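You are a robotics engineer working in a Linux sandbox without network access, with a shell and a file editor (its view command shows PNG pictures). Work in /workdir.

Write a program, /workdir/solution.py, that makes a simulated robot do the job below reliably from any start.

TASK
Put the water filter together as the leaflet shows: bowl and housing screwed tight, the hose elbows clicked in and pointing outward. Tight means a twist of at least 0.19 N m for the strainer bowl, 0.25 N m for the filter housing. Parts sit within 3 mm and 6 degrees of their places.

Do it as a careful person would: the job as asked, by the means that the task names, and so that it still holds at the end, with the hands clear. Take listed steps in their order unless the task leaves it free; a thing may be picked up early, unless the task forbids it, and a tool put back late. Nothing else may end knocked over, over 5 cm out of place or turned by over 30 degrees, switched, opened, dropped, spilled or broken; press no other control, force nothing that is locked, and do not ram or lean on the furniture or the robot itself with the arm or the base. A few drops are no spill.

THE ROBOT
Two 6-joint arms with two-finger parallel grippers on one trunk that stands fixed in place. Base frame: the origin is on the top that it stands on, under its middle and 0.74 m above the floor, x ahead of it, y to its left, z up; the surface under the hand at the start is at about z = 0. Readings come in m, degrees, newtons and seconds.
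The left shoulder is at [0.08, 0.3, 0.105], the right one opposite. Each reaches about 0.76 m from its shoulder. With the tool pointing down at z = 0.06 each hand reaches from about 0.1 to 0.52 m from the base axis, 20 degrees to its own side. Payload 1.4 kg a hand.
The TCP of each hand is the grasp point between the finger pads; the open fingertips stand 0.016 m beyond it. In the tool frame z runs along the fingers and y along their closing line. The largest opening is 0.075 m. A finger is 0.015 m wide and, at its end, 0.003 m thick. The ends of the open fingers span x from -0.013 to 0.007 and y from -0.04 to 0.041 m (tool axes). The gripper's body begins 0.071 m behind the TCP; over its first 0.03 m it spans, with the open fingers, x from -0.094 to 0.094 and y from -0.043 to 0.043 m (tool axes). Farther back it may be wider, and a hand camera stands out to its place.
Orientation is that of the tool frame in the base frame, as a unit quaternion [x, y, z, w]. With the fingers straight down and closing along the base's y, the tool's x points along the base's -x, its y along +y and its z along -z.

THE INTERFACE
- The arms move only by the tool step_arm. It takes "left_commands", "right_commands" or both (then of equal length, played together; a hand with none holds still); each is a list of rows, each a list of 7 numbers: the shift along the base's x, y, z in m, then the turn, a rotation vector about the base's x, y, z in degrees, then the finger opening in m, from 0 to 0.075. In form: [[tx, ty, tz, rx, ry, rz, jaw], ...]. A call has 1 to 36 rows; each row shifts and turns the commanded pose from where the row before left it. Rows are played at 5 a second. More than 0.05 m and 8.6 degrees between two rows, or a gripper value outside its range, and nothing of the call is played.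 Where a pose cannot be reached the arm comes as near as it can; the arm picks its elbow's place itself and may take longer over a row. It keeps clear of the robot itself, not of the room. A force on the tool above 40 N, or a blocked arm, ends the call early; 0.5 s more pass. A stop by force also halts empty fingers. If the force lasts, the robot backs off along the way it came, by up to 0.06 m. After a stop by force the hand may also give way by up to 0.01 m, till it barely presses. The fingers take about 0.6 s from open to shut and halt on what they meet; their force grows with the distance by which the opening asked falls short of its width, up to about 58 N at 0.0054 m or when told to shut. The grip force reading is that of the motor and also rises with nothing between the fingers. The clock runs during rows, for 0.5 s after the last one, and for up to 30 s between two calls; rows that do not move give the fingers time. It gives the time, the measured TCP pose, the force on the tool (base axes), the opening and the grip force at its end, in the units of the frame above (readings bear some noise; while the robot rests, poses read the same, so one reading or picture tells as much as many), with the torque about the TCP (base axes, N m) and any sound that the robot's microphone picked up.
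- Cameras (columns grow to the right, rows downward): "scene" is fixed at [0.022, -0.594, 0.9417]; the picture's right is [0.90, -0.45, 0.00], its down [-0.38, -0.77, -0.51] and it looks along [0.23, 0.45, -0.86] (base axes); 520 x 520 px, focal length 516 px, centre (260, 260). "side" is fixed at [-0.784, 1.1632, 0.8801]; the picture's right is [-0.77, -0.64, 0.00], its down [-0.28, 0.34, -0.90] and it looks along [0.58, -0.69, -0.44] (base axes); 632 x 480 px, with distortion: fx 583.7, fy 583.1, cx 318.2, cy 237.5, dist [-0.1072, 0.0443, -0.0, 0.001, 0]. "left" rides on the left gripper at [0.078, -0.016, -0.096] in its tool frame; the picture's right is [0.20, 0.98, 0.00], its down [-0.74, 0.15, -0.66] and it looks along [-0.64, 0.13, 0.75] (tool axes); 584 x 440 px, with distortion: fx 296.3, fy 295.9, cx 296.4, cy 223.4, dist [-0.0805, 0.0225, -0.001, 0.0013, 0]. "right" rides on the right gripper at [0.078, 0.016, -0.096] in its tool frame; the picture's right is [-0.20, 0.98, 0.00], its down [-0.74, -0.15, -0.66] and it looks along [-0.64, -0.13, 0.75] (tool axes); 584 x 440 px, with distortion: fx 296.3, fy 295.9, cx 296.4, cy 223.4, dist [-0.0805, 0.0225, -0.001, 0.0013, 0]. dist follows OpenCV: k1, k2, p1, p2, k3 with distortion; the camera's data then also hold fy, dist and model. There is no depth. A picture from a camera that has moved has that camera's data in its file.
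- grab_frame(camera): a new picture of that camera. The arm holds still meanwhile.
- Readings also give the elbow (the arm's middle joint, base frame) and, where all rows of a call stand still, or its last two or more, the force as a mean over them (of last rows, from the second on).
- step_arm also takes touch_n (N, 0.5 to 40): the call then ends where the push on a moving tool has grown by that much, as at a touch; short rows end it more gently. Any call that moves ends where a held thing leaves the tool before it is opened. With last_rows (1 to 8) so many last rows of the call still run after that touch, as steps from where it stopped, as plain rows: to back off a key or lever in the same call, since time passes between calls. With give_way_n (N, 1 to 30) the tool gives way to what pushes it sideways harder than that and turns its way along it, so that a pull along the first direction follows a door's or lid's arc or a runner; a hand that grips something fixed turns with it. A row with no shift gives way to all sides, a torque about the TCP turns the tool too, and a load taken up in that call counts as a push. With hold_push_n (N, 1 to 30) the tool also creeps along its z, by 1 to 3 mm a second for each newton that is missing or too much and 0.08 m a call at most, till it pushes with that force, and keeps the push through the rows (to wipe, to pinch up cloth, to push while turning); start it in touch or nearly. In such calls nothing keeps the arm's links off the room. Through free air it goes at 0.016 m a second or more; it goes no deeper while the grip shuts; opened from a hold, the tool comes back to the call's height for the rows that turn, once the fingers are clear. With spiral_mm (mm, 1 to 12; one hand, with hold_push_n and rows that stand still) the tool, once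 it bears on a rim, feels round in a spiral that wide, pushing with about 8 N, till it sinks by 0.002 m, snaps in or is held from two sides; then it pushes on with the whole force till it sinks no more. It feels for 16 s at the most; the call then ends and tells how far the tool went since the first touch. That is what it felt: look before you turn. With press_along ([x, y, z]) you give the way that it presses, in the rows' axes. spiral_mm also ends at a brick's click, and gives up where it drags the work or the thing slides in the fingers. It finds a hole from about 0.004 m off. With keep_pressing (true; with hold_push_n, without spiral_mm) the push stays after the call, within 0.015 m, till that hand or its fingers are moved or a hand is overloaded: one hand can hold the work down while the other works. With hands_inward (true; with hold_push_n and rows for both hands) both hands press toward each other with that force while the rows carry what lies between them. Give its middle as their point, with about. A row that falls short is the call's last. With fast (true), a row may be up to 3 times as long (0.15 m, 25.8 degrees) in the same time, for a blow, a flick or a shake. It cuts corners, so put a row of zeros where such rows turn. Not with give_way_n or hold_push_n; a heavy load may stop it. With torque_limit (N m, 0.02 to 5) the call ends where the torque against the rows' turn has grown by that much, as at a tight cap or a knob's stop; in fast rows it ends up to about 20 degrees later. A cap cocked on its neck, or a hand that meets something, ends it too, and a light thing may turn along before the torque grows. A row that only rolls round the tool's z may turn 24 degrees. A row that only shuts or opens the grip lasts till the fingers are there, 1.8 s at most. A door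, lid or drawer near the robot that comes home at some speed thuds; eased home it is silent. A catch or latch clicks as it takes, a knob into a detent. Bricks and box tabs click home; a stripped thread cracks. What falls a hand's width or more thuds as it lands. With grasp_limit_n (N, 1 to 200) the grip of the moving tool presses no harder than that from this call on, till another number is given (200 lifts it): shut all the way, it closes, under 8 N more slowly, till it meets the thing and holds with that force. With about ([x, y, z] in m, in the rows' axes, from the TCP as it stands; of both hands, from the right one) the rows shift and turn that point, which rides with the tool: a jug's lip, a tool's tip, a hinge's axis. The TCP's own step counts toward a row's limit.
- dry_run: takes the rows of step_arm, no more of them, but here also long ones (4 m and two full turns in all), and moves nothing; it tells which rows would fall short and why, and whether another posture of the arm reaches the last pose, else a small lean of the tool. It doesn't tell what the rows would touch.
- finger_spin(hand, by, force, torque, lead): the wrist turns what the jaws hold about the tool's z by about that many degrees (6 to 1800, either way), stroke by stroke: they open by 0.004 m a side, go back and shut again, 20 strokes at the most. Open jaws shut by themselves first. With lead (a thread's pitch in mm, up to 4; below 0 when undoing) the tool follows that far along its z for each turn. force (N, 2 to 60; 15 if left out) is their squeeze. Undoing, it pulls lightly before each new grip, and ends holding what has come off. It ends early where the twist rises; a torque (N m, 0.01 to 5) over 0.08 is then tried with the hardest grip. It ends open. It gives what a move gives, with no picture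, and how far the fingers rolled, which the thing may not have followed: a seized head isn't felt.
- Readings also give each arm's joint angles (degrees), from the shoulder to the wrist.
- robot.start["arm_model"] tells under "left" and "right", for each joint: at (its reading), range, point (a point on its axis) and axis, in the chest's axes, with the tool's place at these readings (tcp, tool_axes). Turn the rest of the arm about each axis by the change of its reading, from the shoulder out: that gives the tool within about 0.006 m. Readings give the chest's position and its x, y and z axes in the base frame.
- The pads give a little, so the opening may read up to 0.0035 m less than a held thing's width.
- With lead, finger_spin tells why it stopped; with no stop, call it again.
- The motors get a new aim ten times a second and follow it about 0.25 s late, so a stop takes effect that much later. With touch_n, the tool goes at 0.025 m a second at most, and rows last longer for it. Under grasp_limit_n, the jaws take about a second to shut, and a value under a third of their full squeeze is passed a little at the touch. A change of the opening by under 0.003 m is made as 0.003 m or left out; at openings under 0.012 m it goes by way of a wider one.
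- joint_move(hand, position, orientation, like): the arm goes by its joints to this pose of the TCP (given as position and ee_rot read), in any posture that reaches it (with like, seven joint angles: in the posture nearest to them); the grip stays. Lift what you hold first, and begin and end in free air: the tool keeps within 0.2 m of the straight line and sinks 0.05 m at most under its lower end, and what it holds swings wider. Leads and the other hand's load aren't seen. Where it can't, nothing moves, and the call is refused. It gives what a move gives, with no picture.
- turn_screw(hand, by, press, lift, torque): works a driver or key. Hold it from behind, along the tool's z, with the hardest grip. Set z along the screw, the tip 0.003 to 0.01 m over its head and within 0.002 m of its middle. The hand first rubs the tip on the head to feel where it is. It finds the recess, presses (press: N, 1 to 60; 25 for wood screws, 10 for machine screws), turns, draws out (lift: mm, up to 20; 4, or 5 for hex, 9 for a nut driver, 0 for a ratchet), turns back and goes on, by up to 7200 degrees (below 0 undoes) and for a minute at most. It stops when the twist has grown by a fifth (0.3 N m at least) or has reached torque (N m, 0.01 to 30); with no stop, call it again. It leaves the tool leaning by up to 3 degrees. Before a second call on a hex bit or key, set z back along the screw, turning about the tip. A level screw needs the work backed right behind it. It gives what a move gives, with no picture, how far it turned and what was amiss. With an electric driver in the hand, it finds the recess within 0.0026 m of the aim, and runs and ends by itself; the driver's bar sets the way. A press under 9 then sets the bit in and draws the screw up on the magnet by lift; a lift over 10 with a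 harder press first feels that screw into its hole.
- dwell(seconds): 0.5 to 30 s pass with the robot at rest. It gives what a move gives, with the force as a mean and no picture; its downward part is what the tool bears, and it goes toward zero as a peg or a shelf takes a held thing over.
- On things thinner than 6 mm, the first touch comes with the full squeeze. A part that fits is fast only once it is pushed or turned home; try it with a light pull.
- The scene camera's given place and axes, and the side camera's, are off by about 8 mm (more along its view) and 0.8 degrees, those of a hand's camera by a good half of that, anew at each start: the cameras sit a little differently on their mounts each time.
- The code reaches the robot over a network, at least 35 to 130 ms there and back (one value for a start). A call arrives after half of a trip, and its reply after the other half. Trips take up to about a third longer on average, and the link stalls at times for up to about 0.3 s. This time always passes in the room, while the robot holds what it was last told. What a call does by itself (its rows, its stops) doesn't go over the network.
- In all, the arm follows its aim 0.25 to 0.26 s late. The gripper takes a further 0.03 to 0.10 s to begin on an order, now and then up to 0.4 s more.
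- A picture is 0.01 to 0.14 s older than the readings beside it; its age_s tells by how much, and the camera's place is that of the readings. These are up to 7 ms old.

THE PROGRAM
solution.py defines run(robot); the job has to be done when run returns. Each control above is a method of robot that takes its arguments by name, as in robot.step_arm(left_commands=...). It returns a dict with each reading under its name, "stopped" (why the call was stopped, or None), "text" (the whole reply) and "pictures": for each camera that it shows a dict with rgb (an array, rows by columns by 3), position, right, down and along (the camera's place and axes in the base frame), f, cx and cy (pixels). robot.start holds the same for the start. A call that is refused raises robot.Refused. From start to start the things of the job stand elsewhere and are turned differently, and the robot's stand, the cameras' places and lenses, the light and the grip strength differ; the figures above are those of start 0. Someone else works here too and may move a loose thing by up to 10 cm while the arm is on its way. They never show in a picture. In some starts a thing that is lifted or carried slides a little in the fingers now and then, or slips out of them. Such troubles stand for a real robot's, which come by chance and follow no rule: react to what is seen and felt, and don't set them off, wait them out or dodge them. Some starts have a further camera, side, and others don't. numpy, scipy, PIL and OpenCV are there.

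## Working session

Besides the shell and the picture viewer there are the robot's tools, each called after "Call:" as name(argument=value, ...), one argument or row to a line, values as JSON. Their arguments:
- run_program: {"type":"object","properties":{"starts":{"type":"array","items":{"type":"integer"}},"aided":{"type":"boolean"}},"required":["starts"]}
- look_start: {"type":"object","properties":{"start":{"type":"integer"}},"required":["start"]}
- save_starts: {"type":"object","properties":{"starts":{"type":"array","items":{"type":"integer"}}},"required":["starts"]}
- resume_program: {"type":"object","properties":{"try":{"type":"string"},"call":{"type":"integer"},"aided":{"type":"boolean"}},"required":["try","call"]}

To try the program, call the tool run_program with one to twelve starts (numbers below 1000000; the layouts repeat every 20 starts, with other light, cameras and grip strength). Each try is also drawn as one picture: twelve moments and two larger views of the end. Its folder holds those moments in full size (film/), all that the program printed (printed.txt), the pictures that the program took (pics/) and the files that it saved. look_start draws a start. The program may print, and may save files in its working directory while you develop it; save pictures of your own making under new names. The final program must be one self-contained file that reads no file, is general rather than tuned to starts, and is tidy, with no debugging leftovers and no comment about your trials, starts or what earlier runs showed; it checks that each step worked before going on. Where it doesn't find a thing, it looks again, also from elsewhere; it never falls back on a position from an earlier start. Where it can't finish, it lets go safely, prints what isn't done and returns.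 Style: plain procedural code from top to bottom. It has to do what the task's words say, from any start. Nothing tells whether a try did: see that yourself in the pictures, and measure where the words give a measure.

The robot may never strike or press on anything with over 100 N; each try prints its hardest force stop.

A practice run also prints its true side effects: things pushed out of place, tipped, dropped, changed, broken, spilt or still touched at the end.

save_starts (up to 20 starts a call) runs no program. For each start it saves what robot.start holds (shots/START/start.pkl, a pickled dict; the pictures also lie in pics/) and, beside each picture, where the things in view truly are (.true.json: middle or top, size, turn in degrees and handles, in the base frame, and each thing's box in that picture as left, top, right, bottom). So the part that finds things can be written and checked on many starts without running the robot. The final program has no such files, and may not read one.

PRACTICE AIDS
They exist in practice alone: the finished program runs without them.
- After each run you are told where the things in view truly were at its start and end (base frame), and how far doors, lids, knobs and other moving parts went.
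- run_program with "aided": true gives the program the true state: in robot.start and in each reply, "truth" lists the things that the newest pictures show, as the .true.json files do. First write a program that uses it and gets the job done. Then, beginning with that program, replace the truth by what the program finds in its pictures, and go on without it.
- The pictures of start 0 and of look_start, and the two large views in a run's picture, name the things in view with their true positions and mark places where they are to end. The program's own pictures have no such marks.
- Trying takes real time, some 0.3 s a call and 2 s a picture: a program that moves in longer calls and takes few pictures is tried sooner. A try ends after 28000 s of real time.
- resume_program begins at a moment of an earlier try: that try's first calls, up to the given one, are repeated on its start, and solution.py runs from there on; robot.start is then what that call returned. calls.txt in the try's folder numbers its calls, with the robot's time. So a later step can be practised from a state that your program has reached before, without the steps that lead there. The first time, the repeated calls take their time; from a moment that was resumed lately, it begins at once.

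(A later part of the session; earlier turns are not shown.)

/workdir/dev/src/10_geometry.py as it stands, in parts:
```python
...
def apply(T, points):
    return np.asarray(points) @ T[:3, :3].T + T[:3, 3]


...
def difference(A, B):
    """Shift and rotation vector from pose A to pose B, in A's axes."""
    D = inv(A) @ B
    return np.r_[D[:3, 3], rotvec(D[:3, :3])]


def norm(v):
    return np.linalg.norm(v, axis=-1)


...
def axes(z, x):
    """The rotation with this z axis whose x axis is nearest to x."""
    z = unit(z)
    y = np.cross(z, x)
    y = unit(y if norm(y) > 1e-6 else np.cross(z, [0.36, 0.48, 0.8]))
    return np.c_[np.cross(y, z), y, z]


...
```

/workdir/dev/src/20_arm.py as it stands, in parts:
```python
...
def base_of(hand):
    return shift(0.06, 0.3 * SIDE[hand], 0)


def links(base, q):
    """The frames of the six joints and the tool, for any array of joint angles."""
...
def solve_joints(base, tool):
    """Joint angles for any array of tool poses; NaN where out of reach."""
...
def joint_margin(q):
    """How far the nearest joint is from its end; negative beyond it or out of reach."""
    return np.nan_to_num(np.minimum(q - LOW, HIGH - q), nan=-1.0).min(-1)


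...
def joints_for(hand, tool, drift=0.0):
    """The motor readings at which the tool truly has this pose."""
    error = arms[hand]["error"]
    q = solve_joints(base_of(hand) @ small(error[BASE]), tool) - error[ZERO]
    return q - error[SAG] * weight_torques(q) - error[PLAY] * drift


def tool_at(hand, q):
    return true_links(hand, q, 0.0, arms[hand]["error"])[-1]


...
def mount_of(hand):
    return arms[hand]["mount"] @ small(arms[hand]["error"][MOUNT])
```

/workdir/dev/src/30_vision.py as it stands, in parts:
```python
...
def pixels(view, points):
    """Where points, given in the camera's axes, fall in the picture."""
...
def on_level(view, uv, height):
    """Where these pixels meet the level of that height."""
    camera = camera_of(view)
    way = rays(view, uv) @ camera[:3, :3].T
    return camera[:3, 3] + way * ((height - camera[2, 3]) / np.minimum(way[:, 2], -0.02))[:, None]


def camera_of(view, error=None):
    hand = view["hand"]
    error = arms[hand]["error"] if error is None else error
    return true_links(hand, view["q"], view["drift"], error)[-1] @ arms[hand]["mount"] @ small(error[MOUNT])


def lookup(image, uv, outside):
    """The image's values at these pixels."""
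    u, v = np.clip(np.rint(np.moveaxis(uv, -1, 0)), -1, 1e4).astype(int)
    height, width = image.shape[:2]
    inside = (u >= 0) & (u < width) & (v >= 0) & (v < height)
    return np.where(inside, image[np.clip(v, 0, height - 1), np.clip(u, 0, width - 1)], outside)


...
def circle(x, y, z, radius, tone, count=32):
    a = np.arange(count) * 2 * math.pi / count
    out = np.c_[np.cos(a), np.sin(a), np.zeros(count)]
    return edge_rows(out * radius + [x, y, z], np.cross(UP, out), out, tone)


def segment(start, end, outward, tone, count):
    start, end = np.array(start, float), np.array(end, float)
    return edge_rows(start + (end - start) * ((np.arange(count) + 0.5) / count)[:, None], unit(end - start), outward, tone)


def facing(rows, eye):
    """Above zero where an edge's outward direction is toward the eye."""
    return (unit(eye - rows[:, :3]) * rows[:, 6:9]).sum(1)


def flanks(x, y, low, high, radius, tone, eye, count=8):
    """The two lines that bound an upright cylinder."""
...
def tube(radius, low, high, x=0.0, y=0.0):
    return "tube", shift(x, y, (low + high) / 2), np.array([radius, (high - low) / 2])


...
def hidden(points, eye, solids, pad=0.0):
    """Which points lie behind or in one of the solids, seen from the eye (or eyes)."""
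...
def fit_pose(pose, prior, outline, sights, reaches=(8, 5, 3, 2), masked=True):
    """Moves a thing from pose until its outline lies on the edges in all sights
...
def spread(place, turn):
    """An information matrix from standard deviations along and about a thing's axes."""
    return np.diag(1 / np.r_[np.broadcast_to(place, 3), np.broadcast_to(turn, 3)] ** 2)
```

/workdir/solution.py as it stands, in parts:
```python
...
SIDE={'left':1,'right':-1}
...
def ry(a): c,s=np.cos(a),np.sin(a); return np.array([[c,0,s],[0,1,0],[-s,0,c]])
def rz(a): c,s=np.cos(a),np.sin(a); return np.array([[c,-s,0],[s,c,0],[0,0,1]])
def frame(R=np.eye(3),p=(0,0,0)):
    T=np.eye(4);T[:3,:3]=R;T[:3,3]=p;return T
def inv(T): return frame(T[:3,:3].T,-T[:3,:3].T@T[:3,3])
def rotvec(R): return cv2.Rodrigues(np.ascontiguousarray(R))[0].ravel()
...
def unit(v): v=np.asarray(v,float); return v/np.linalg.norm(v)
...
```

```bash
cd /workdir/dev; cat > src/00_head.py <<'EOF'
import math

import cv2
import numpy as np
from scipy.spatial.transform import Rotation

MM = 0.001
DEG = math.pi / 180
UP = np.array([0.0, 0.0, 1.0])

job = {}      # the robot, the pictures of the head, what is done
arms = {}     # for each hand: readings, aim, calibration, load
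things = {}   # the last known pose of each thing on the bench


EOF
cat > src/35_hand.py <<'EOF'
# ---------------------------------------------------------------- the hand's shape

# Sections through a finger: z, its back and front x, its inner and outer y from the pad.
FINGER = np.array([[16, -4, 5, 0, 1.6], [9, -12, 7, 0, 2.6], [-12, -30, 7.5, 0.8, 5], [-35, -50, 7.5, 1.8, 14.5],
                   [-53, -70, 8, 2.5, 22], [-71, -94, 8, 2.5, 26]]) * MM


def finger_corners(side, gap):
    """The four corners of each section of one finger, in the tool's axes."""
    return np.array([[[x, side * (gap / 2 + y), z] for x in (back, front) for y in (inner, outer)]
                     for z, back, front, inner, outer in FINGER])


def hand_mask(view, margin=4):
    """The pixels that the camera's own hand covers, and the picture's rim."""
    mask = np.zeros(view["rgb"].shape[:2], np.uint8)
    back = inv(mount_of(view["hand"]))
    pieces = []
    for side in (-1, 1):
        corners = finger_corners(side, view["gap"])
        pieces += [corners[k:k + 2].reshape(-1, 3) for k in range(len(corners) - 1)]
    half = max(view["gap"] / 2 + 0.027, 0.05)
    for y in np.linspace(-half, half, 5)[:-1]:
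        pieces.append(np.array([[x, y + dy, z] for x in (-0.094, 0.006) for dy in (0, half / 2) for z in (-0.069, -0.1)]))
    for piece in pieces:
        cv2.fillConvexPoly(mask, cv2.convexHull(np.rint(pixels(view, apply(back, piece))).astype(np.int32)), 1)
    return (cv2.dilate(mask, cv2.getStructuringElement(cv2.MORPH_ELLIPSE, (2 * margin + 1,) * 2)) > 0) | view["border"]


EOF
cat > src/40_motion.py <<'EOF'
# ---------------------------------------------------------------- talking to the robot

def take_readings(reply):
    for hand, arm in arms.items():
        s, j = SIDE[hand], reply[hand + "_joint angles"]
        q = np.radians([-s * j[0], j[1], j[3] - 90, j[4] - 90, s * (j[5] - 90), s * j[6]])
        read = frame(links(base_of(hand), q)[-1][:3, :3], reply[hand + "_position"])
        refined = solve_joints(base_of(hand), read)
        arm["q"] = refined if np.all(abs(refined - q) < DEG) else q
        arm["gap"] = reply[hand + "_finger_gap"]
        arm["force"] = np.array(reply.get(hand + "_mean force", reply[hand + "_force"]))
        arm["torque"] = np.array(reply[hand + "_ft_torque"])
    return reply


def set_up(robot):
    job.clear()
    things.clear()
    job.update(robot=robot, sightings=[], done=[], random=np.random.default_rng(0))
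    for hand in SIDE:
        arms[hand] = dict(drift=np.zeros(6), error=np.zeros(30), jaw=OPEN, load=None, fingers=[])
    take_readings(robot.start)
    for hand, arm in arms.items():
        picture = robot.start["pictures"][hand]
        camera = frame(axes(picture["along"], picture["right"]), picture["position"])
        arm["mount"] = inv(links(base_of(hand), arm["q"])[-1]) @ camera
        arm["aim"] = arm["q"]
        arm["lens"] = lens_of(picture)


def lens_of(picture):
    border = np.ones(picture["rgb"].shape[:2], bool)
    border[4:-4, 4:-4] = False
    return dict(f=picture["f"], fy=picture.get("fy", picture["f"]), cx=picture["cx"], cy=picture["cy"],
                dist=np.array(picture.get("dist", np.zeros(5)), float), border=border)


def snap(hand):
    """A new view from this hand's camera."""
    arm = arms[hand]
    picture = job["robot"].grab_frame(camera=hand)["pictures"][hand]
    view = dict(arm["lens"], rgb=np.ascontiguousarray(picture["rgb"][..., :3], np.uint8), hand=hand,
                q=arm["q"], drift=arm["drift"], gap=arm["gap"])
    view["mask"] = hand_mask(view)
    return view


def rows_for(hand, path):
    poses = links(base_of(hand), np.array([arms[hand]["aim"], *path]))[-1]
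    return [[*map(float, B[:3, 3] - A[:3, 3]), *map(float, np.degrees(rotvec(B[:3, :3] @ A[:3, :3].T))),
             float(arms[hand]["jaw"])] for A, B in zip(poses, poses[1:])]


def play(hand, path, rest=2, **options):
    """Sends the arm through these joint angles. Returns the last reply; its "cut"
    tells whether the move ended early."""
    arm = arms[hand]
    path = list(path) + [path[-1]] * rest
    while True:
        part, path = path[:36], path[36:]
        reply = take_readings(job["robot"].step_arm(**{hand + "_commands": rows_for(hand, part)}, **options))
        reply["cut"] = bool(reply["stopped"]) or "out of reach" in reply["text"]
        for q in [arm["q"]] if reply["cut"] else part:
            arm["drift"] = np.clip(arm["drift"] + (q - arm["aim"]) / (0.4 * DEG), -1, 1)
            arm["aim"] = q
        if reply["cut"] or not path:
            return reply


def joint_line(hand, start, goal, step=0.03, turn=7 * DEG):
    """Rows of joint angles from start to goal that ease in and out."""
    count = 1
    while True:
        k = np.linspace(0, 1, count + 1)
        path = start + (goal - start) * (0.5 * k + 0.25 * (1 - np.cos(math.pi * k)))[:, None]
        poses = links(base_of(hand), path)[-1]
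        cosines = (np.einsum("nij,nij->n", poses[1:, :3, :3], poses[:-1, :3, :3]) - 1) / 2
        over = max(norm(np.diff(poses[:, :3, 3], axis=0)).max() / step, math.acos(min(cosines.min(), 1)) / turn)
        if over <= 1:
            return list(path[1:])
        count = max(count + 1, int(count * over))


def swing(hand, goal, **options):
    return play(hand, joint_line(hand, arms[hand]["aim"], np.asarray(goal)), **options)


def set_jaw(hand, gap, **options):
    arms[hand]["jaw"] = min(max(gap, 0.0), OPEN)
    return play(hand, [arms[hand]["aim"]], rest=3, **options)


EOF
cat > src/50_head.py <<'EOF'
# ---------------------------------------------------------------- the filter head
# Its frame lies on the bench under its middle, with x from IN to OUT.

HEAD_TOP = 0.042
PORT = {"green elbow": -0.124, "orange elbow": 0.124}
# x, radius and top of the threaded boss; radius and top of its spigot; radius of the spigot's dark bore
SMALL_BOSS = (-0.048, 0.019, 0.054, 0.009, 0.064, 0.0056)
LARGE_BOSS = (0.045, 0.023, 0.058, 0.006, 0.068, 0.0026)
BOARD = box((-0.172, -0.06, 0), (0.172, 0.06, 0.012))
HEAD_BODY = box((-0.148, -0.036, 0), (0.148, 0.036, HEAD_TOP))
BOSSES = [solid for x, r, top, rs, tip, _ in (SMALL_BOSS, LARGE_BOSS)
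          for solid in (tube(r, HEAD_TOP, top, x), tube(rs, top, tip, x))]


def head_outline(eye):
    flat, raised = [], []
    for x, tone in ((PORT["green elbow"], GREEN), (PORT["orange elbow"], RED)):
        flat += [circle(x, 0, HEAD_TOP, 0.014, tone, 40), circle(x, 0, HEAD_TOP, 0.0067, -np.array(tone), 20)]
    for x, _, top, radius, tip, bore in (SMALL_BOSS, LARGE_BOSS):
        foot = circle(x, 0, top, radius, LIGHT)
        raised += [circle(x, 0, tip, bore, DARK, 20), foot[facing(foot, eye) > 0.2],
                   flanks(x, 0, top + 0.001, tip - 0.003, radius, WHITE, eye, 4)]
    rounding = 0.003
    for out, across, length in (((1, 0, 0), 0.148, 0.028), ((-1, 0, 0), 0.148, 0.028),
                                ((0, 1, 0), 0.036, 0.14), ((0, -1, 0), 0.036, 0.14)):
        out = np.array(out, float)
        along = np.cross(UP, out)
        far = eye @ out < across
        middle = out * (across - rounding) + UP * (HEAD_TOP - rounding if far else 0.012 + rounding)
        normal = unit(np.cross(along, eye - middle))
        normal *= np.sign(normal @ out)
        middle = middle + normal * rounding
        flat.append(segment(middle - along * length, middle + along * length, normal, GREY, int(length / 0.0045)))
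    screws = np.vstack([circle(x, y, 0.012, 0.0041, GREY, 10) for x in (-0.159, 0.159) for y in (-0.048, 0.048)])
    flat = np.vstack(flat + [screws[~hidden(screws[:, :3], eye, [HEAD_BODY], 2 * MM)]])
    return np.vstack([flat[~hidden(flat[:, :3], eye, BOSSES, 2 * MM)]] + raised)


def colours(view):
    """Log brightness, and log redness and blueness against the bench's wood."""
    if "colours" not in view:
        logs = np.log(cv2.GaussianBlur(view["rgb"].astype(np.float32), (0, 0), 0.9) + 8)
        maps = np.dstack([logs[..., 1], logs[..., 0] - logs[..., 1], logs[..., 2] - logs[..., 1]])
        sample = maps[::6, ::6][~view["mask"][::6, ::6]]
        woody = (sample[:, 1] > 0) & (sample[:, 1] < 0.5) & (sample[:, 2] < -0.25) & (sample[:, 2] > -1)
        if woody.sum() > 150:
            arms[view["hand"]]["wood"] = np.median(sample[woody], 0)
        view["colours"] = maps - arms[view["hand"]].get("wood", np.array([4.9, 0.22, -0.52], np.float32))
    return np.moveaxis(view["colours"], -1, 0)


def blobs(mask, least):
    """The connected patches of a mask, as arrays of pixels, largest first."""
    count, labels, stats, _ = cv2.connectedComponentsWithStats(mask.astype(np.uint8))
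    found = []
    for k in sorted(range(1, count), key=lambda k: -stats[k, 4]):
        x, y, w, h, area = stats[k]
        if area >= least:
            found.append(np.argwhere(labels[y:y + h, x:x + w] == k)[:, ::-1] + [x, y])
    return found


def port_marks(view):
    """The pixels of the middles of green and of orange rings on dark grey."""
    light, red, blue = colours(view)
    grey = (blue > 0.25) & (red < -0.05) & (light < 0)
    marks = []
    for mask in ((red < -0.55) & (blue < 0.6), (red > 0.25) & (blue < 0.1)):
        marks.append([])
        for patch in blobs(mask & ~view["mask"], 25)[:12]:
            rim = cv2.convexHull(patch)[:, 0].astype(float)
            middle = (rim.max(0) + rim.min(0)) / 2
            size = np.ptp(on_level(view, rim, HEAD_TOP), axis=0)[:2]
            around = lookup(grey, middle + 1.35 * (rim - middle), False).mean()
            if size.min() > 0.019 and size.max() < 0.042 and around > 0.55 and not lookup(mask, middle, True):
                marks[-1].append(middle)
    return marks


def head_from_ports(view):
    """The head's pose as its two ports give it in this view, or None."""
    eye = camera_of(view)[:3, 3]
    green, orange = port_marks(view)
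    for a in green:
        for b in orange:
            ends = on_level(view, [a, b], HEAD_TOP)
            scale = 2 * PORT["orange elbow"] / norm(ends[1] - ends[0])
            if 0.8 < scale < 1.25:
                ends = eye + scale * (ends - eye)
                return frame(axes(UP, ends[1] - ends[0]), ends.mean(0) - UP * HEAD_TOP)
    return None


def sight_head(view, screens=(), sure=True):
    """Measures the head in a view and keeps that for the calibration. Returns the
    measured pose in the camera's axes, or None."""
    camera = camera_of(view)
    pose = things.get("head") if sure else head_from_ports(view)
    if pose is None:
        return None
    prior, reaches = (spread(4 * MM, 1.5 * DEG), (7, 4, 2, 2)) if sure else (spread(15 * MM, 5 * DEG), (12, 9, 6, 4, 2, 2))
    pose, info, share, count = fit_pose(pose, prior, head_outline, [(view, camera, screens)], reaches)
    if share < 0.7 or count < 70:
        return None
    seen = inv(camera) @ pose
    things.setdefault("head", frame(axes(UP, pose[:3, 0]), pose[:3, 3] * [1, 1, 0]))
    job["sightings"].append(dict(hand=view["hand"], q=view["q"], drift=view["drift"], seen=seen, info=info))
    return seen


def calibrate():
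    """Fits both arms' errors and the head's place to all sightings of the head and the fingers."""
    offset = {"left": 3, "right": 33}
    for _ in range(3):
        x = np.r_[0, 0, 0, arms["left"]["error"], arms["right"]["error"]]
        H = np.diag(1 / np.r_[1, 1, 1, ERROR_SPREAD, ERROR_SPREAD] ** 2)
        g = -H @ x
        for hand, arm in arms.items():
            k = slice(offset[hand] + MOUNT.start, offset[hand] + MOUNT.stop)
            for value, info in arm["fingers"]:
                H[k, k] += info
                g[k] += info @ (value - x[k])
        for s in job["sightings"]:
            def misfit(error):
                return difference(s["seen"], inv(camera_of(s, error)) @ things["head"])
            error = arms[s["hand"]]["error"]
            r = misfit(error)
            if "slope" not in s or abs(error - s["at"]).max() > DEG:
                s["at"], s["slope"] = error, np.array([misfit(error + 1e-6 * e) - r for e in np.eye(30)]).T / 1e-6
            J = np.zeros((6, 63))
            J[0, 0] = J[1, 1] = J[5, 2] = 1
            J[:, offset[s["hand"]]:offset[s["hand"]] + 30] = s["slope"]
            joints = s["slope"][:, ZERO] * 0.05 * DEG
            W = s["info"] @ np.linalg.inv(np.eye(6) + (joints @ joints.T + np.diag([0.15 * MM] * 3 + [0.04 * DEG] * 3) ** 2) @ s["info"])
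            s["misfit"], s["chi"] = r, r @ W @ r
            W = W / (1 + s["chi"] / 30) if s.get("fitted") else W
            s["fitted"] = True
            H += J.T @ W @ J
            g -= J.T @ W @ r
        step = np.linalg.solve(H, g)
        things["head"] = things["head"] @ frame(rz(step[2]), (step[0], step[1], 0))
        for hand, arm in arms.items():
            arm["error"] = arm["error"] + step[offset[hand]:offset[hand] + 30]


EOF
cat > build.py <<'EOF'
import glob,sys
def lib(upto='89'): return ''.join(open(f).read() for f in sorted(glob.glob('/workdir/dev/src/*.py')) if f.split('/')[-1][:2]<=upto)
if __name__=='__main__':
    if len(sys.argv)>1: s=lib()+open('/workdir/dev/x/debug.py').read()+open('/workdir/dev/x/'+sys.argv[1]+'.py').read()
    else: s=lib('99').rstrip()+'\n'
    compile(s,'solution.py','exec');open('/workdir/solution.py','w').write(s)
EOF
cat > x/debug.py <<'EOF'
import pickle,time,copy,traceback
np.set_printoptions(precision=4,suppress=True,linewidth=170)
DBG={'views':[],'calls':[],'truth':{}}
def _state(): return copy.deepcopy(dict(arms={h:{k:v for k,v in a.items() if k not in('lens','fingers')} for h,a in arms.items()},things=things))
def _truth(r):
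    t=r.get('truth')
    if t: DBG['truth']=t
_snap=snap
def snap(hand):
    v=_snap(hand)
    d={k:x for k,x in v.items() if k not in('rgb','mask','border')};d['state']=_state();d['truth']=DBG['truth'];d['call']=len(DBG['calls'])
    v['n']=len(DBG['views']);DBG['views'].append(d);return v
class Spy:
    def __init__(s,robot): s._r=robot;s.start=robot.start;s.Refused=robot.Refused;_truth(robot.start)
    def __getattr__(s,name):
        def f(**kw):
            r=getattr(s._r,name)(**kw);_truth(r)
            DBG['calls'].append((name,kw,{k:v for k,v in r.items() if k not in('pictures','truth')}))
            if name!='dry_run' and (r['stopped'] or 'out of reach' in r['text']): print('   [call',len(DBG['calls']),name,'stopped:',r['stopped'],[l for l in r['text'].split('\n') if 'out of reach' in l],']')
            return r
        return f
def dump():
    DBG['end']=_state();DBG['sightings']=job.get('sightings');DBG['fingers']={h:a['fingers'] for h,a in arms.items()}
    pickle.dump(DBG,open('dbg.pkl','wb'))
def mm(x): return (np.asarray(x)*1000).round(1)
def dg(x): return np.degrees(x).round(1)
def tool_pose(p,yaw=0,tilt=0,roll=0): return frame(rz(np.radians(yaw))@ry(-np.radians(tilt))@rz(np.radians(roll))@np.diag([-1.,1,-1]),p)
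EOF
cat > x/e4.py <<'EOF'
GP=np.array([[0,.04,.016],[0,-.04,.016],[0.094,.043,-.071],[0.094,-.043,-.071],[-0.094,.06,-.071],[-0.094,-.06,-.071],[0,.08,-.06],[0,-.08,-.06],[-0.044,0,-0.17]])
def path_ok(h,a0,a1,zmin,xmax):
    for k in np.linspace(0,1,12):
        P=apply(tool_at(h,a0+(a1-a0)*k),GP)
        if P[:,2].min()<zmin or (P[:,0]-np.clip(P[:,2],0,0.27)*0.3).max()>xmax: return False
    return True
def run(robot):
  try:
    set_up(Spy(robot));rng=job['random']
    park={h:np.radians([25*SIDE[h],-10,5,-10,0,0]) for h in SIDE}
    for h in SIDE: swing(h,park[h])
    for h in SIDE:
        s=SIDE[h]
        swing(h,np.radians([25*s,-25,22,-5,0,0]))
        for j in (0.075,0.06,0.045,0.03,0.015,0.0):
            set_jaw(h,j);snap(h)
        vs=[]
        for q in [(75,-25,22,-5,0,0),(35,-25,22,-5,0,0),(-5,-25,22,-5,0,0),(-35,-25,22,-5,0,0),(-65,-20,15,-5,0,0),(-55,0,-3,-5,0,-25),(-35,0,-3,-5,0,35),(-5,5,-5,-5,0,0),(30,5,-5,-5,0,0)]:
            swing(h,np.radians(q)*[s,1,1,1,s,s],rest=3);v=snap(h);vs.append(v)
            r=sight_head(v,sure=False);print(h,q,[len(m) for m in port_marks(v)],r is not None)
            if r is not None: calibrate()
        if 'head' not in things: print('no head');continue
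        print(things['head'][:3,3],dg(math.atan2(things['head'][1,0],things['head'][0,0])))
        swing(h,np.radians([-30*s,-5,0,-10,0,0]))
        n=0;tries=0
        while n<14 and tries<30000:
            tries+=1
            tgt=apply(things['head'],[rng.uniform(-.05,.05),0,0.04])
            T=tool_pose([0,0,0],rng.uniform(-100,60)*s,rng.uniform(-10,55),rng.uniform(-150,150));C=T@mount_of(h)
            d=C[:3,:3]@unit([rng.uniform(-.2,.2),rng.uniform(-0.4,-0.2),1])
            if d[2]>-0.6: continue
            T[:3,3]=tgt-d*rng.uniform(0.17,0.3)-C[:3,3]
            q=joints_for(h,T)
            if joint_margin(q)<4*DEG or not path_ok(h,arms[h]['aim'],q,0.105,0.43) or q[0]*s<-1.4: continue
            swing(h,q,rest=3);v=snap(h);n+=1
            r=sight_head(v,sure=False)
            if r is None: r=sight_head(v);how='pred'
            else: how='ports'
            if r is not None:
                d=difference(things['head'],camera_of(v)@r);calibrate();print(h,dg(q),how,mm(d[:3]),dg(d[3:]),round(job['sightings'][-1]['chi'],1))
            else: print(h,dg(q),'failed')
        swing(h,np.radians([-30*s,-5,0,-10,0,0]));swing(h,park[h])
    for h in SIDE:
        e=arms[h]['error'];print(h,'base',mm(e[:3]),dg(e[3:6]),'zero',dg(e[ZERO]),'sag',np.degrees(e[SAG]).round(2),'play',np.degrees(e[PLAY]).round(2),'mount',mm(e[24:27]),dg(e[27:]))
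    print([round(s['chi']) for s in job['sightings']])
  finally: dump()
EOF
python3 build.py e4
```

```text
(no output)
```

Call:
run_program(
  starts=[0,2,3,8,12],
  aided=true,
)

```text
start 0: the program ran to its end; ended at 80 s after 64 calls; force stops 0; side effects: none; picture: runs/007_start0/film.png
truly, at the start (base frame, m): gauze strainer middle [0.287, 0.211, 0.02], turned -105.0 degrees; seal ring middle [0.271, -0.29, 0.02], turned 65.0 degrees; filter cartridge middle [0.287, -0.459, 0.04], turned 159.0 degrees; strainer bowl middle [0.162, 0.207, 0.024], turned 65.0 degrees; filter housing middle [0.502, -0.279, 0.029], turned -43.0 degrees; hose elbow middle [0.26, 0.431, 0.008], turned 85.0 degrees; hose elbow middle [0.219, 0.08, 0.014], turned 53.0 degrees; elbow block middle [0.375, 0.29, 0.013], turned -90.0 degrees; seal rest middle [0.271, -0.29, 0.009], turned -115.0 degrees; filter leaflet middle [0.591, 0.039, 0.133], turned -82.0 degrees
truly, at the end (base frame, m): gauze strainer middle [0.287, 0.211, 0.02], turned -105.0 degrees; seal ring middle [0.271, -0.29, 0.02], turned 65.0 degrees; filter cartridge middle [0.287, -0.459, 0.04], turned 159.0 degrees; strainer bowl middle [0.162, 0.207, 0.024], turned 65.0 degrees; filter housing middle [0.502, -0.279, 0.029], turned -43.0 degrees; hose elbow middle [0.26, 0.431, 0.008], turned 85.0 degrees; hose elbow middle [0.219, 0.08, 0.014], turned 53.0 degrees; seal rest middle [0.271, -0.29, 0.009], turned -115.0 degrees; elbow block middle [0.375, 0.29, 0.013], turned -90.0 degrees
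left (75, -25, 22, -5, 0, 0) [0, 0] False
left (35, -25, 22, -5, 0, 0) [0, 0] False
left (-5, -25, 22, -5, 0, 0) [1, 0] False
left (-35, -25, 22, -5, 0, 0) [1, 0] False
left (-65, -20, 15, -5, 0, 0) [1, 0] False
left (-55, 0, -3, -5, 0, -25) [1, 0] False
left (-35, 0, -3, -5, 0, 35) [1, 0] False
left (-5, 5, -5, -5, 0, 0) [1, 0] False
left (30, 5, -5, -5, 0, 0) [0, 0] False
no head
right (75, -25, 22, -5, 0, 0) [0, 0] False
right (35, -25, 22, -5, 0, 0) [0, 0] False
right (-5, -25, 22, -5, 0, 0) [0, 1] False
right (-35, -25, 22, -5, 0, 0) [0, 1] False
right (-65, -20, 15, -5, 0, 0) [0, 1] False
right (-55, 0, -3, -5, 0, -25) [0, 1] False
right (-35, 0, -3, -5, 0, 35) [0, 1] False
right (-5, 5, -5, -5, 0, 0) [0, 1] False
right (30, 5, -5, -5, 0, 0) [0, 0] False
no head
left base [0. 0. 0.] [0. 0. 0.] zero [0. 0. 0. 0. 0. 0.] sag [0. 0. 0. 0. 0. 0.] play [0. 0. 0. 0. 0. 0.] mount [0. 0. 0.] [0. 0. 0.]
right base [0. 0. 0.] [0. 0. 0.] zero [0. 0. 0. 0. 0. 0.] sag [0. 0. 0. 0. 0. 0.] play [0. 0. 0. 0. 0. 0.] mount [0. 0. 0.] [0. 0. 0.]
[]

start 2: the program ran to its end; ended at 148 s after 96 calls; force stops 0; side effects: none; picture: runs/007_start2/film.png
truly, at the start (base frame, m): gauze strainer middle [0.252, 0.112, 0.02], turned 139.0 degrees; seal ring middle [0.37, -0.483, 0.02], turned 67.0 degrees; filter cartridge middle [0.099, -0.475, 0.04], turned -65.0 degrees; strainer bowl middle [0.258, -0.024, 0.024], turned -175.0 degrees; filter housing middle [0.244, -0.363, 0.029], turned 64.0 degrees; hose elbow middle [0.289, 0.18, 0.008], turned -31.0 degrees; hose elbow middle [0.345, -0.021, 0.013], turned 173.0 degrees; seal rest middle [0.37, -0.483, 0.009], turned -113.0 degrees; elbow block middle [0.425, 0.09, 0.013], turned -90.0 degrees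; filter leaflet middle [0.64, -0.145, 0.133], turned -79.0 degrees
truly, at the end (base frame, m): gauze strainer middle [0.252, 0.112, 0.02], turned 139.0 degrees; seal ring middle [0.37, -0.483, 0.02], turned 67.0 degrees; filter cartridge middle [0.099, -0.475, 0.04], turned -65.0 degrees; strainer bowl middle [0.258, -0.024, 0.024], turned -175.0 degrees; filter housing middle [0.244, -0.363, 0.029], turned 64.0 degrees; hose elbow middle [0.289, 0.18, 0.008], turned -31.0 degrees; hose elbow middle [0.345, -0.021, 0.013], turned 173.0 degrees; seal rest middle [0.37, -0.483, 0.009], turned -113.0 degrees; elbow block middle [0.425, 0.09, 0.013], turned -90.0 degrees
left (75, -25, 22, -5, 0, 0) [0, 0] False
left (35, -25, 22, -5, 0, 0) [0, 0] False
left (-5, -25, 22, -5, 0, 0) [0, 0] False
left (-35, -25, 22, -5, 0, 0) [1, 0] False
left (-65, -20, 15, -5, 0, 0) [0, 0] False
left (-55, 0, -3, -5, 0, -25) [0, 0] False
left (-35, 0, -3, -5, 0, 35) [1, 0] False
left (-5, 5, -5, -5, 0, 0) [0, 0] False
left (30, 5, -5, -5, 0, 0) [0, 0] False
no head
right (75, -25, 22, -5, 0, 0) [0, 0] False
right (35, -25, 22, -5, 0, 0) [0, 1] False
right (-5, -25, 22, -5, 0, 0) [1, 0] False
right (-35, -25, 22, -5, 0, 0) [0, 1] False
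right (-65, -20, 15, -5, 0, 0) [1, 0] False
right (-55, 0, -3, -5, 0, -25) [1, 0] False
right (-35, 0, -3, -5, 0, 35) [1, 1] True
right (-5, 5, -5, -5, 0, 0) [1, 1] True
right (30, 5, -5, -5, 0, 0) [0, 1] False
[ 0.3465 -0.2048  0.    ] -90.3
right [ 32.5  14.1  -6.5 -10.3  -1.5  58.8] failed
right [ 29.5  -4.1   2.4 -10.2  -4.3   6.7] ports [-3.   2.7  1.2] [-0.2  0.1  0.1] 0.7
right [ 10.9  12.4  -3.3 -10.6  -0.2  77.2] ports [-0.5 -1.9  0.5] [-0.2 -0.2  0.1] 1.2
right [-38.6 -36.6  51.8 -33.2  40.3 -81.6] pred [0.1 0.5 0.8] [-0.1 -0.1 -0. ] 0.2
right [ 13.9  15.9  -3.3 -11.6   2.9   7.7] ports [-1.  -1.4  0.2] [ 0.3 -0.   0.3] 1.9
right [  6.9   4.3   4.5 -17.8  10.6  30.8] ports [-0.3 -0.2 -0.2] [-0.1  0.1  0. ] 0.2
right [ 61.  -33.2  45.1 -31.3 -41.   54.1] pred [ 0.6  1.5 -1.4] [-0.5 -0.5 -0.4] 7.5
right [ 45.1  -8.2  13.8 -10.7 -27.  -87.9] pred [ 0.1  0.6 -0.1] [-0.4 -0.1 -0.1] 2.9
right [ 24.7 -14.7  16.  -11.5 -13.5 -66.3] pred [ 0.1 -0.6 -0.5] [-0.7 -0.1 -0.2] 6.4
right [ -9.9 -18.2  28.8 -27.4  18.2 -32.8] pred [-0.6 -1.2  0.2] [-0.7  0.2  0.2] 6.0
right [ 11.  -15.7  16.  -22.4   3.2 -63.1] pred [-0.   0.3 -1. ] [ 0.1 -0.3 -0.1] 2.2
right [ 24.5 -24.   32.6 -33.5  -7.5 -60.1] ports [-0.  -0.4 -0.2] [-0.2  0.  -0.1] 0.9
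right [ 31.4 -21.9  28.9 -33.4 -15.  -77.3] pred [ 0.8  0.4 -0.7] [-0.1 -0.3 -0.2] 4.1
right [ 23.7  21.5 -10.8  -6.7  -7.8  32.1] pred [ 0.9 -0.4  0.1] [ 0.2 -0.1  0.1] 6.7
left base [0. 0. 0.] [0. 0. 0.] zero [0. 0. 0. 0. 0. 0.] sag [0. 0. 0. 0. 0. 0.] play [0. 0. 0. 0. 0. 0.] mount [0. 0. 0.] [0. 0. 0.]
right base [-0.4  0.5 -3.1] [ 0.  -0.9  0.1] zero [0.  0.5 0.3 1.6 0.8 0.8] sag [0.   0.06 0.01 0.29 0.72 0.  ] play [-0.12 -0.    0.01 -0.01 -0.01 -0.02] mount [ 4.2  0.7 -5.9] [ 0.1  0.1 -0.2]
[2, 2, 1, 5, 3, 3, 2, 7, 2, 5, 6, 2, 1, 4, 7]

start 3: the program ran to its end; ended at 235 s after 127 calls; force stops 0; side effects: none; picture: runs/007_start3/film.png
truly, at the start (base frame, m): gauze strainer middle [0.463, 0.234, 0.02], turned -60.0 degrees; seal ring middle [0.373, -0.103, 0.02], turned 96.0 degrees; filter cartridge middle [0.224, 0.185, 0.04], turned 17.0 degrees; strainer bowl middle [0.246, 0.448, 0.024], turned 141.0 degrees; filter housing middle [0.491, -0.201, 0.029], turned 3.0 degrees; hose elbow middle [0.464, 0.355, 0.008], turned 112.0 degrees; hose elbow middle [0.15, 0.452, 0.008], turned -165.0 degrees; elbow block middle [0.425, 0.49, 0.013], turned -90.0 degrees; seal rest middle [0.373, -0.103, 0.009], turned -84.0 degrees; filter leaflet middle [0.653, 0.294, 0.133], turned -86.0 degrees
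truly, at the end (base frame, m): gauze strainer middle [0.463, 0.234, 0.02], turned -60.0 degrees; seal ring middle [0.373, -0.103, 0.02], turned 96.0 degrees; filter cartridge middle [0.224, 0.185, 0.04], turned 17.0 degrees; strainer bowl middle [0.246, 0.448, 0.024], turned 141.0 degrees; filter housing middle [0.491, -0.201, 0.029], turned 3.0 degrees; hose elbow middle [0.464, 0.355, 0.008], turned 112.0 degrees; hose elbow middle [0.15, 0.452, 0.008], turned -165.0 degrees; elbow block middle [0.425, 0.49, 0.013], turned -90.0 degrees; seal rest middle [0.373, -0.103, 0.009], turned -84.0 degrees; filter leaflet middle [0.653, 0.294, 0.133], turned -86.0 degrees
  -0.4] 106.6
left [ -8.6  18.  -10.2  -7.4  -7.8  65.2] pred [-0.6 -0.5 -1. ] [0.1 0.2 0. ] 2.7
left [-11.7   7.2   1.7  -7.8  -5.6  64.3] pred [ 0.2 -0.1 -0.9] [ 0.   0.2 -0.1] 2.0
left [-44.8 -10.7  24.3 -27.1  20.9 -53.7] pred [ 0.1  2.2 -3.8] [0.5 0.2 0.1] 33.6
left [-33.9  13.2  -3.6 -11.2   9.   -2.4] ports [-0.1 -0.5 -0.2] [0.1 0.  0. ] 1.0
right (75, -25, 22, -5, 0, 0) [0, 0] False
right (35, -25, 22, -5, 0, 0) [0, 0] False
right (-5, -25, 22, -5, 0, 0) [0, 0] False
right (-35, -25, 22, -5, 0, 0) [0, 0] False
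right (-65, -20, 15, -5, 0, 0) [0, 0] False
right (-55, 0, -3, -5, 0, -25) [0, 0] False
right (-35, 0, -3, -5, 0, 35) [0, 1] False
right (-5, 5, -5, -5, 0, 0) [0, 0] False
right (30, 5, -5, -5, 0, 0) [0, 0] False
[0.3341 0.2085 0.    ] -89.2
right [ 55.3  28.1 -16.8 -46.   14.4 -46.2] ports [-8.4 20.5  4.7] [ 1.8  1.  -2.9] 0.0
right [  62.3   28.6  -22.3  -31.6  -10.  -101.7] pred [2.7 2.8 0. ] [-1.   0.6  0.2] 3.9
right [ 62.5  36.5 -33.6 -27.1   5.3 109.9] ports [0.1 3.2 1.5] [ 0.6 -0.8  0. ] 0.9
right [ 53.4  28.1 -28.3 -27.7   4.2  40.6] pred [-1.6  4.2  0.1] [ 0.8  0.5 -0.3] 7.6
right [  44.9   47.   -46.9  -26.    20.9 -106.4] pred [ 0.8 -0.3 -0.2] [ 0.1 -0.3  0. ] 1.3
right [  58.8   19.4  -12.2  -37.6   -7.9 -101.2] pred [ 0.4 -0.3  0.1] [-1.   0.2  0.1] 6.9
right [ 47.   27.8 -17.4 -43.4  22.7 -32.9] ports [ 0.3 -0.3  0.5] [0.4 0.1 0. ] 3.0
right [  50.1   38.5  -47.7  -11.9    9.1 -112.8] pred [-0.5  0.1 -0.3] [ 0.3 -0.3  0.1] 3.0
right [ 43.3  10.3   7.5 -58.9  31.4 -33.6] pred [-0.5  0.4  0.3] [0.2 0.2 0. ] 1.5
right [ 53.   49.7 -61.2 -15.7   6.7   3.9] pred [-3.4  0.7 -2.3] [0.2 0.6 0.2] 13.3
right [ 51.2  36.4 -32.9 -29.   11.  -68.7] ports [0.  0.2 0.6] [0.3 0.2 0. ] 1.5
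right [ 58.7  36.5 -42.8 -18.1  -1.6 -12.1] pred [0.2 0.3 0.8] [ 0.1 -0.   0. ] 1.1
right [ 75.3  47.1 -53.8 -14.5 -20.8  28.1] pred [-1.9  0.9 -1.6] [-0.5  0.5  0.4] 12.7
right [  57.    35.   -41.7  -12.6    4.3 -111.4] pred [ 0.2 -0.7 -0.9] [-0.5 -0.2  0.1] 2.8
left base [-0.9 -0.  -6.3] [-0.2 -1.9 -0. ] zero [-0.   0.7  0.4  2.8  3.  -2.8] sag [0.   0.01 0.02 0.39 0.86 0.  ] play [-0.11 -0.01  0.   -0.01 -0.   -0.01] mount [ 0.1 -2.1 -4.3] [-0.3 -0.2 -0. ]
right base [-0.5 -0.2 -1.1] [-0.  -0.3  0.1] zero [ 0.2  0.8 -0.6  2.1  2.6  1.9] sag [0.   0.   0.   0.23 0.18 0.  ] play [-0.11  0.    0.01 -0.03  0.03 -0.03] mount [-2.9  3.2 -5.5] [-0.2 -0.1 -0. ]
[3, 2, 10, 2, 7, 6, 13, 13, 10, 25, 1, 101, 3, 2, 34, 1, 1, 13, 7, 9, 2, 11, 3, 3, 1, 15, 2, 2, 13, 3]

start 8: the program ran to its end; ended at 215 s after 127 calls; force stops 0; side effects: none; picture: runs/007_start8/film.png
truly, at the start (base frame, m): gauze strainer middle [0.46, -0.017, 0.02], turned -41.0 degrees; seal ring middle [0.247, -0.222, 0.02], turned 104.0 degrees; filter cartridge middle [0.482, -0.091, 0.04], turned 165.0 degrees; strainer bowl middle [0.379, 0.461, 0.024], turned 56.0 degrees; filter housing middle [0.451, -0.28, 0.029], turned 105.0 degrees; hose elbow middle [0.266, 0.175, 0.013], turned 131.0 degrees; hose elbow middle [0.26, 0.373, 0.031], turned 24.0 degrees; elbow block middle [0.297, 0.325, 0.013], turned -76.0 degrees; seal rest middle [0.247, -0.222, 0.009], turned -76.0 degrees; filter leaflet middle [0.639, -0.009, 0.133], turned -91.0 degrees
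truly, at the end (base frame, m): gauze strainer middle [0.46, -0.017, 0.02], turned -41.0 degrees; seal ring middle [0.247, -0.222, 0.02], turned 104.0 degrees; filter cartridge middle [0.482, -0.091, 0.04], turned 165.0 degrees; strainer bowl middle [0.379, 0.461, 0.024], turned 56.0 degrees; filter housing middle [0.451, -0.28, 0.029], turned 105.0 degrees; hose elbow middle [0.266, 0.175, 0.013], turned 131.0 degrees; hose elbow middle [0.26, 0.373, 0.031], turned 24.0 degrees; elbow block middle [0.297, 0.325, 0.013], turned -76.0 degrees; seal rest middle [0.247, -0.222, 0.009], turned -76.0 degrees
2  0.1] 4.3
left [ -46.1  -26.9   37.9  -39.9    6.5 -103. ] ports [-0.4  0.6 -0.9] [ 0.5 -0.1 -0. ] 5.0
left [-36.9  16.1  -8.9 -22.2 -13.7 -78.1] pred [-0.   0.6  0.2] [ 0.9  0.  -0.1] 11.0
left [-43.   -3.2  10.2 -29.2  14.3  82.3] pred [-0.5 -0.4  0.1] [-0.6  0.1 -0.2] 6.6
left [-37.7 -12.7  25.7 -45.7  -2.6  46.2] ports [ 0.5 -0.8  0.1] [-0.6 -0.1  0.1] 5.0
right (75, -25, 22, -5, 0, 0) [0, 0] False
right (35, -25, 22, -5, 0, 0) [0, 0] False
right (-5, -25, 22, -5, 0, 0) [0, 1] False
right (-35, -25, 22, -5, 0, 0) [0, 0] False
right (-65, -20, 15, -5, 0, 0) [0, 1] False
right (-55, 0, -3, -5, 0, -25) [0, 1] False
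right (-35, 0, -3, -5, 0, 35) [0, 1] False
right (-5, 5, -5, -5, 0, 0) [0, 1] False
right (30, 5, -5, -5, 0, 0) [0, 0] False
[0.3423 0.047  0.    ] -90.2
right [ 50.3  33.  -31.9 -10.8  -0.8   9.1] ports [11.3  5.7 -2.2] [-1.7 -1.4  0.8] 0.0
right [ 36.2  16.1 -11.6 -13.4  19.1 -35.1] ports [-3.  -1.   0.2] [-1.  -0.3 -0.4] 1.5
right [ 46.4  34.4 -32.8 -12.    4.5 -65.7] ports [ 0.8 -0.4  1.1] [ 0.3 -0.5 -0.1] 1.9
right [  28.4   13.6    9.2  -42.4   26.5 -101.4] pred [-0.1  1.3  0. ] [-0.2  0.   0. ] 0.6
right [ 55.2   7.9  -4.3 -16.9 -17.  -41.4] ports [-0.  -0.7 -0.8] [-1.2  0.1 -0.1] 8.5
right [ 57.2  10.1 -11.7 -16.2  -7.6  30. ] pred [-1.2  2.5 -1.9] [-0.1  0.3 -0. ] 9.1
right [ 59.1  39.8 -41.4  -6.3  -7.5  60.9] pred [ 0.1 -0.2 -1.3] [-0.2  0.2 -0.1] 1.8
right [ 43.2  22.6 -18.2 -25.3  15.3 111.9] pred [ 1.2 -0.6  0.3] [-0.2 -0.1 -0. ] 1.5
right [ 45.6  33.8 -30.2 -14.   -4.2 -99.9] pred [ 1.5  0.1 -1.6] [ 0.1 -0.6 -0.1] 7.2
right [ 48.8  28.4 -26.4 -13.3  -2.5  -8.9] ports [ 0.1 -0.  -0. ] [ 0.2 -0.1  0. ] 0.9
right [ 32.2  27.  -29.  -14.2  31.7 -61.1] ports [ 0.5 -0.5 -1. ] [-0.6  0.  -0.1] 4.3
right [ 71.1  19.6 -15.6  -6.4 -32.8 -17.2] ports [-0.3 -0.4 -0.8] [-0.8 -0.   0. ] 4.1
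right [ 60.7  17.8 -18.2 -18.4  -7.7  25. ] pred [-1.5  1.4 -1.9] [-0.5  0.4  0.1] 10.8
right [ 51.2  22.4 -31.  -10.3   1.9 -25. ] ports [-0.  -0.7 -0.4] [-0.7  0.1  0.1] 4.3
left base [ 1.8  1.2 -1.7] [-0.  -0.8  0.6] zero [ 1.2  0.6  0.1  1.3 -0.8  1.9] sag [0.   0.02 0.07 0.21 0.37 0.  ] play [-0.1  -0.   -0.    0.    0.01 -0.  ] mount [ 0.1  5.5 -6.5] [-0.3  0.1  0. ]
right base [-1.8 -1.3 -0.3] [-0.  -0.5  0.5] zero [ 1.   0.3 -0.  -2.8 -0.6 -0.3] sag [0.   0.05 0.03 0.03 0.69 0.  ] play [-0.13 -0.    0.01  0.01 -0.01 -0.03] mount [0.4 3.9 1.1] [0.3 0.1 0.1]
[3, 2, 5, 1, 2, 9, 7, 5, 2, 6, 5, 5, 12, 7, 5, 5, 2, 10, 1, 9, 11, 3, 2, 7, 3, 4, 3, 11, 4]

start 12: the program ran to its end; ended at 228 s after 129 calls; force stops 0; side effects: none; picture: runs/007_start12/film.png
truly, at the start (base frame, m): gauze strainer middle [0.447, 0.013, 0.02], turned 1.0 degrees; seal ring middle [0.378, -0.269, 0.02], turned 108.0 degrees; filter cartridge middle [0.254, -0.158, 0.04], turned 178.0 degrees; strainer bowl middle [0.309, 0.415, 0.024], turned 168.0 degrees; filter housing middle [0.538, -0.359, 0.029], turned -60.0 degrees; hose elbow middle [0.185, 0.187, 0.008], turned 148.0 degrees; hose elbow middle [0.525, 0.391, 0.008], turned -107.0 degrees; seal rest middle [0.378, -0.269, 0.009], turned -72.0 degrees; elbow block middle [0.425, 0.29, 0.013], turned -90.0 degrees; filter leaflet middle [0.648, -0.035, 0.133], turned -84.0 degrees
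truly, at the end (base frame, m): gauze strainer middle [0.447, 0.013, 0.02], turned 1.0 degrees; seal ring middle [0.378, -0.269, 0.02], turned 108.0 degrees; filter cartridge middle [0.254, -0.158, 0.04], turned 178.0 degrees; strainer bowl middle [0.309, 0.415, 0.024], turned 168.0 degrees; filter housing middle [0.538, -0.359, 0.029], turned -60.0 degrees; hose elbow middle [0.185, 0.187, 0.008], turned 148.0 degrees; hose elbow middle [0.525, 0.391, 0.008], turned -107.0 degrees; seal rest middle [0.378, -0.269, 0.009], turned -72.0 degrees; elbow block middle [0.425, 0.29, 0.013], turned -90.0 degrees
.  -90.3] pred [-0.2  1.2 -0.3] [ 0.5 -0.1 -0. ] 2.6
left [-33.6 -29.6  36.2 -44.4  -8.3 108.7] pred [ 0.5 -2.6  1.1] [-1.1 -0.1 -0.3] 9.7
left [-54.4  32.1 -28.4 -11.8   4.1 -95.9] pred [ 0.   0.9 -0.3] [ 0.8 -0.1  0. ] 4.7
left [-42.4  19.8 -18.  -19.5 -11.3 -68.3] pred [-0.3  0.7 -0.2] [ 0.4  0.  -0.1] 3.2
left [-47.5  34.3 -35.4 -11.8  -7.1 -30.5] pred [ 1.3 -0.2 -0.9] [-0.2 -0.4 -0.2] 7.4
left [-29.1 -14.9  33.8 -57.5 -28.7  63.7] ports [-0.8  0.8  0.4] [ 0.  -0.   0.2] 4.4
right (75, -25, 22, -5, 0, 0) [0, 0] False
right (35, -25, 22, -5, 0, 0) [0, 0] False
right (-5, -25, 22, -5, 0, 0) [0, 1] False
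right (-35, -25, 22, -5, 0, 0) [0, 0] False
right (-65, -20, 15, -5, 0, 0) [0, 1] False
right (-55, 0, -3, -5, 0, -25) [0, 1] False
right (-35, 0, -3, -5, 0, 35) [1, 1] True
right (-5, 5, -5, -5, 0, 0) [0, 1] False
right (30, 5, -5, -5, 0, 0) [0, 0] False
[ 0.3445 -0.0002  0.    ] -89.8
right [ 59.3  23.  -22.3 -13.9 -17.9   0.8] failed
right [ 50.9  -7.3  19.8 -41.1  -2.9  44.2] failed
right [ 44.8  26.  -21.7 -11.5   1.5  12.7] failed
right [ 29.8  11.5  -6.7 -10.7  21.1 -30.3] ports [ 0.4 -0.7  4.4] [-0.3  0.1  0. ] 0.6
right [ 41.3  25.2 -20.3 -14.5   6.6 -62.6] ports [-4.2 -0.3  1.1] [0.2 0.2 0.1] 0.3
right [ 20.6  10.4  11.  -37.3  29.7 -94.8] pred [-0.1  0.   1.2] [-0.4  0.1  0.2] 0.4
right [ 23.3   0.3   5.2 -22.8  19.4  67.6] pred [ 0.4  0.8 -0.8] [ 0.6 -0.3 -0.2] 1.1
right [ 56.1  20.7 -15.9 -14.9  -8.6  46.2] pred [-0.4  1.8 -1.4] [0.3 0.8 0.1] 5.0
right [ 44.8   8.7   0.8 -23.8   1.5 109.4] ports [0.8 0.2 0.4] [ 0.4 -0.2  0. ] 1.5
right [ 50.7  -2.4   5.9 -18.7 -15.  -38.6] ports [-0.   0.3 -0.1] [-0.1  0.1 -0.1] 0.7
right [ 75.9  23.9 -15.3  -6.7 -33.1 -11.6] pred [-0.4 -1.   0. ] [-0.8  0.   0.1] 3.9
right [ 52.2  -1.8   0.5 -17.7  -5.3  33.1] pred [-1.1  0.1 -1.5] [-0.3  0.3  0.1] 4.7
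right [ 44.3  22.8 -16.6 -10.4  -9.2 -13.9] ports [-0.   0.4 -0.2] [ 0.3 -0.1 -0. ] 2.3
right [ 43.6  27.5 -25.3  -6.7   0.7 -65.2] ports [-0.4 -0.4  0.2] [ 0.1  0.1 -0.1] 3.3
left base [ 1.  -0.8 -3.5] [ 0.4 -0.4  0.5] zero [ 1.1  0.3  0.1  2.  -1.3 -0.6] sag [ 0.    0.03  0.04 -0.    0.05  0.  ] play [-0.08 -0.02 -0.01 -0.    0.02 -0.03] mount [ 5.1 -4.3  9.4] [-0.7  0.  -0.3]
right base [-2.4  0.3 -1.8] [-0.1 -0.6  0.4] zero [ 0.9  0.5 -0.3 -2.  -0.9  1.6] sag [0.   0.03 0.01 0.08 0.49 0.  ] play [-0.1  -0.01 -0.01  0.01 -0.   -0.01] mount [-5.3  1.5  7.7] [-0.5  0.2  0.5]
[10, 4, 8, 5, 23, 6, 13, 104, 3, 10, 7, 4, 7, 4, 2, 3, 1, 3, 1, 6, 4, 1, 5, 5, 2, 3]
```

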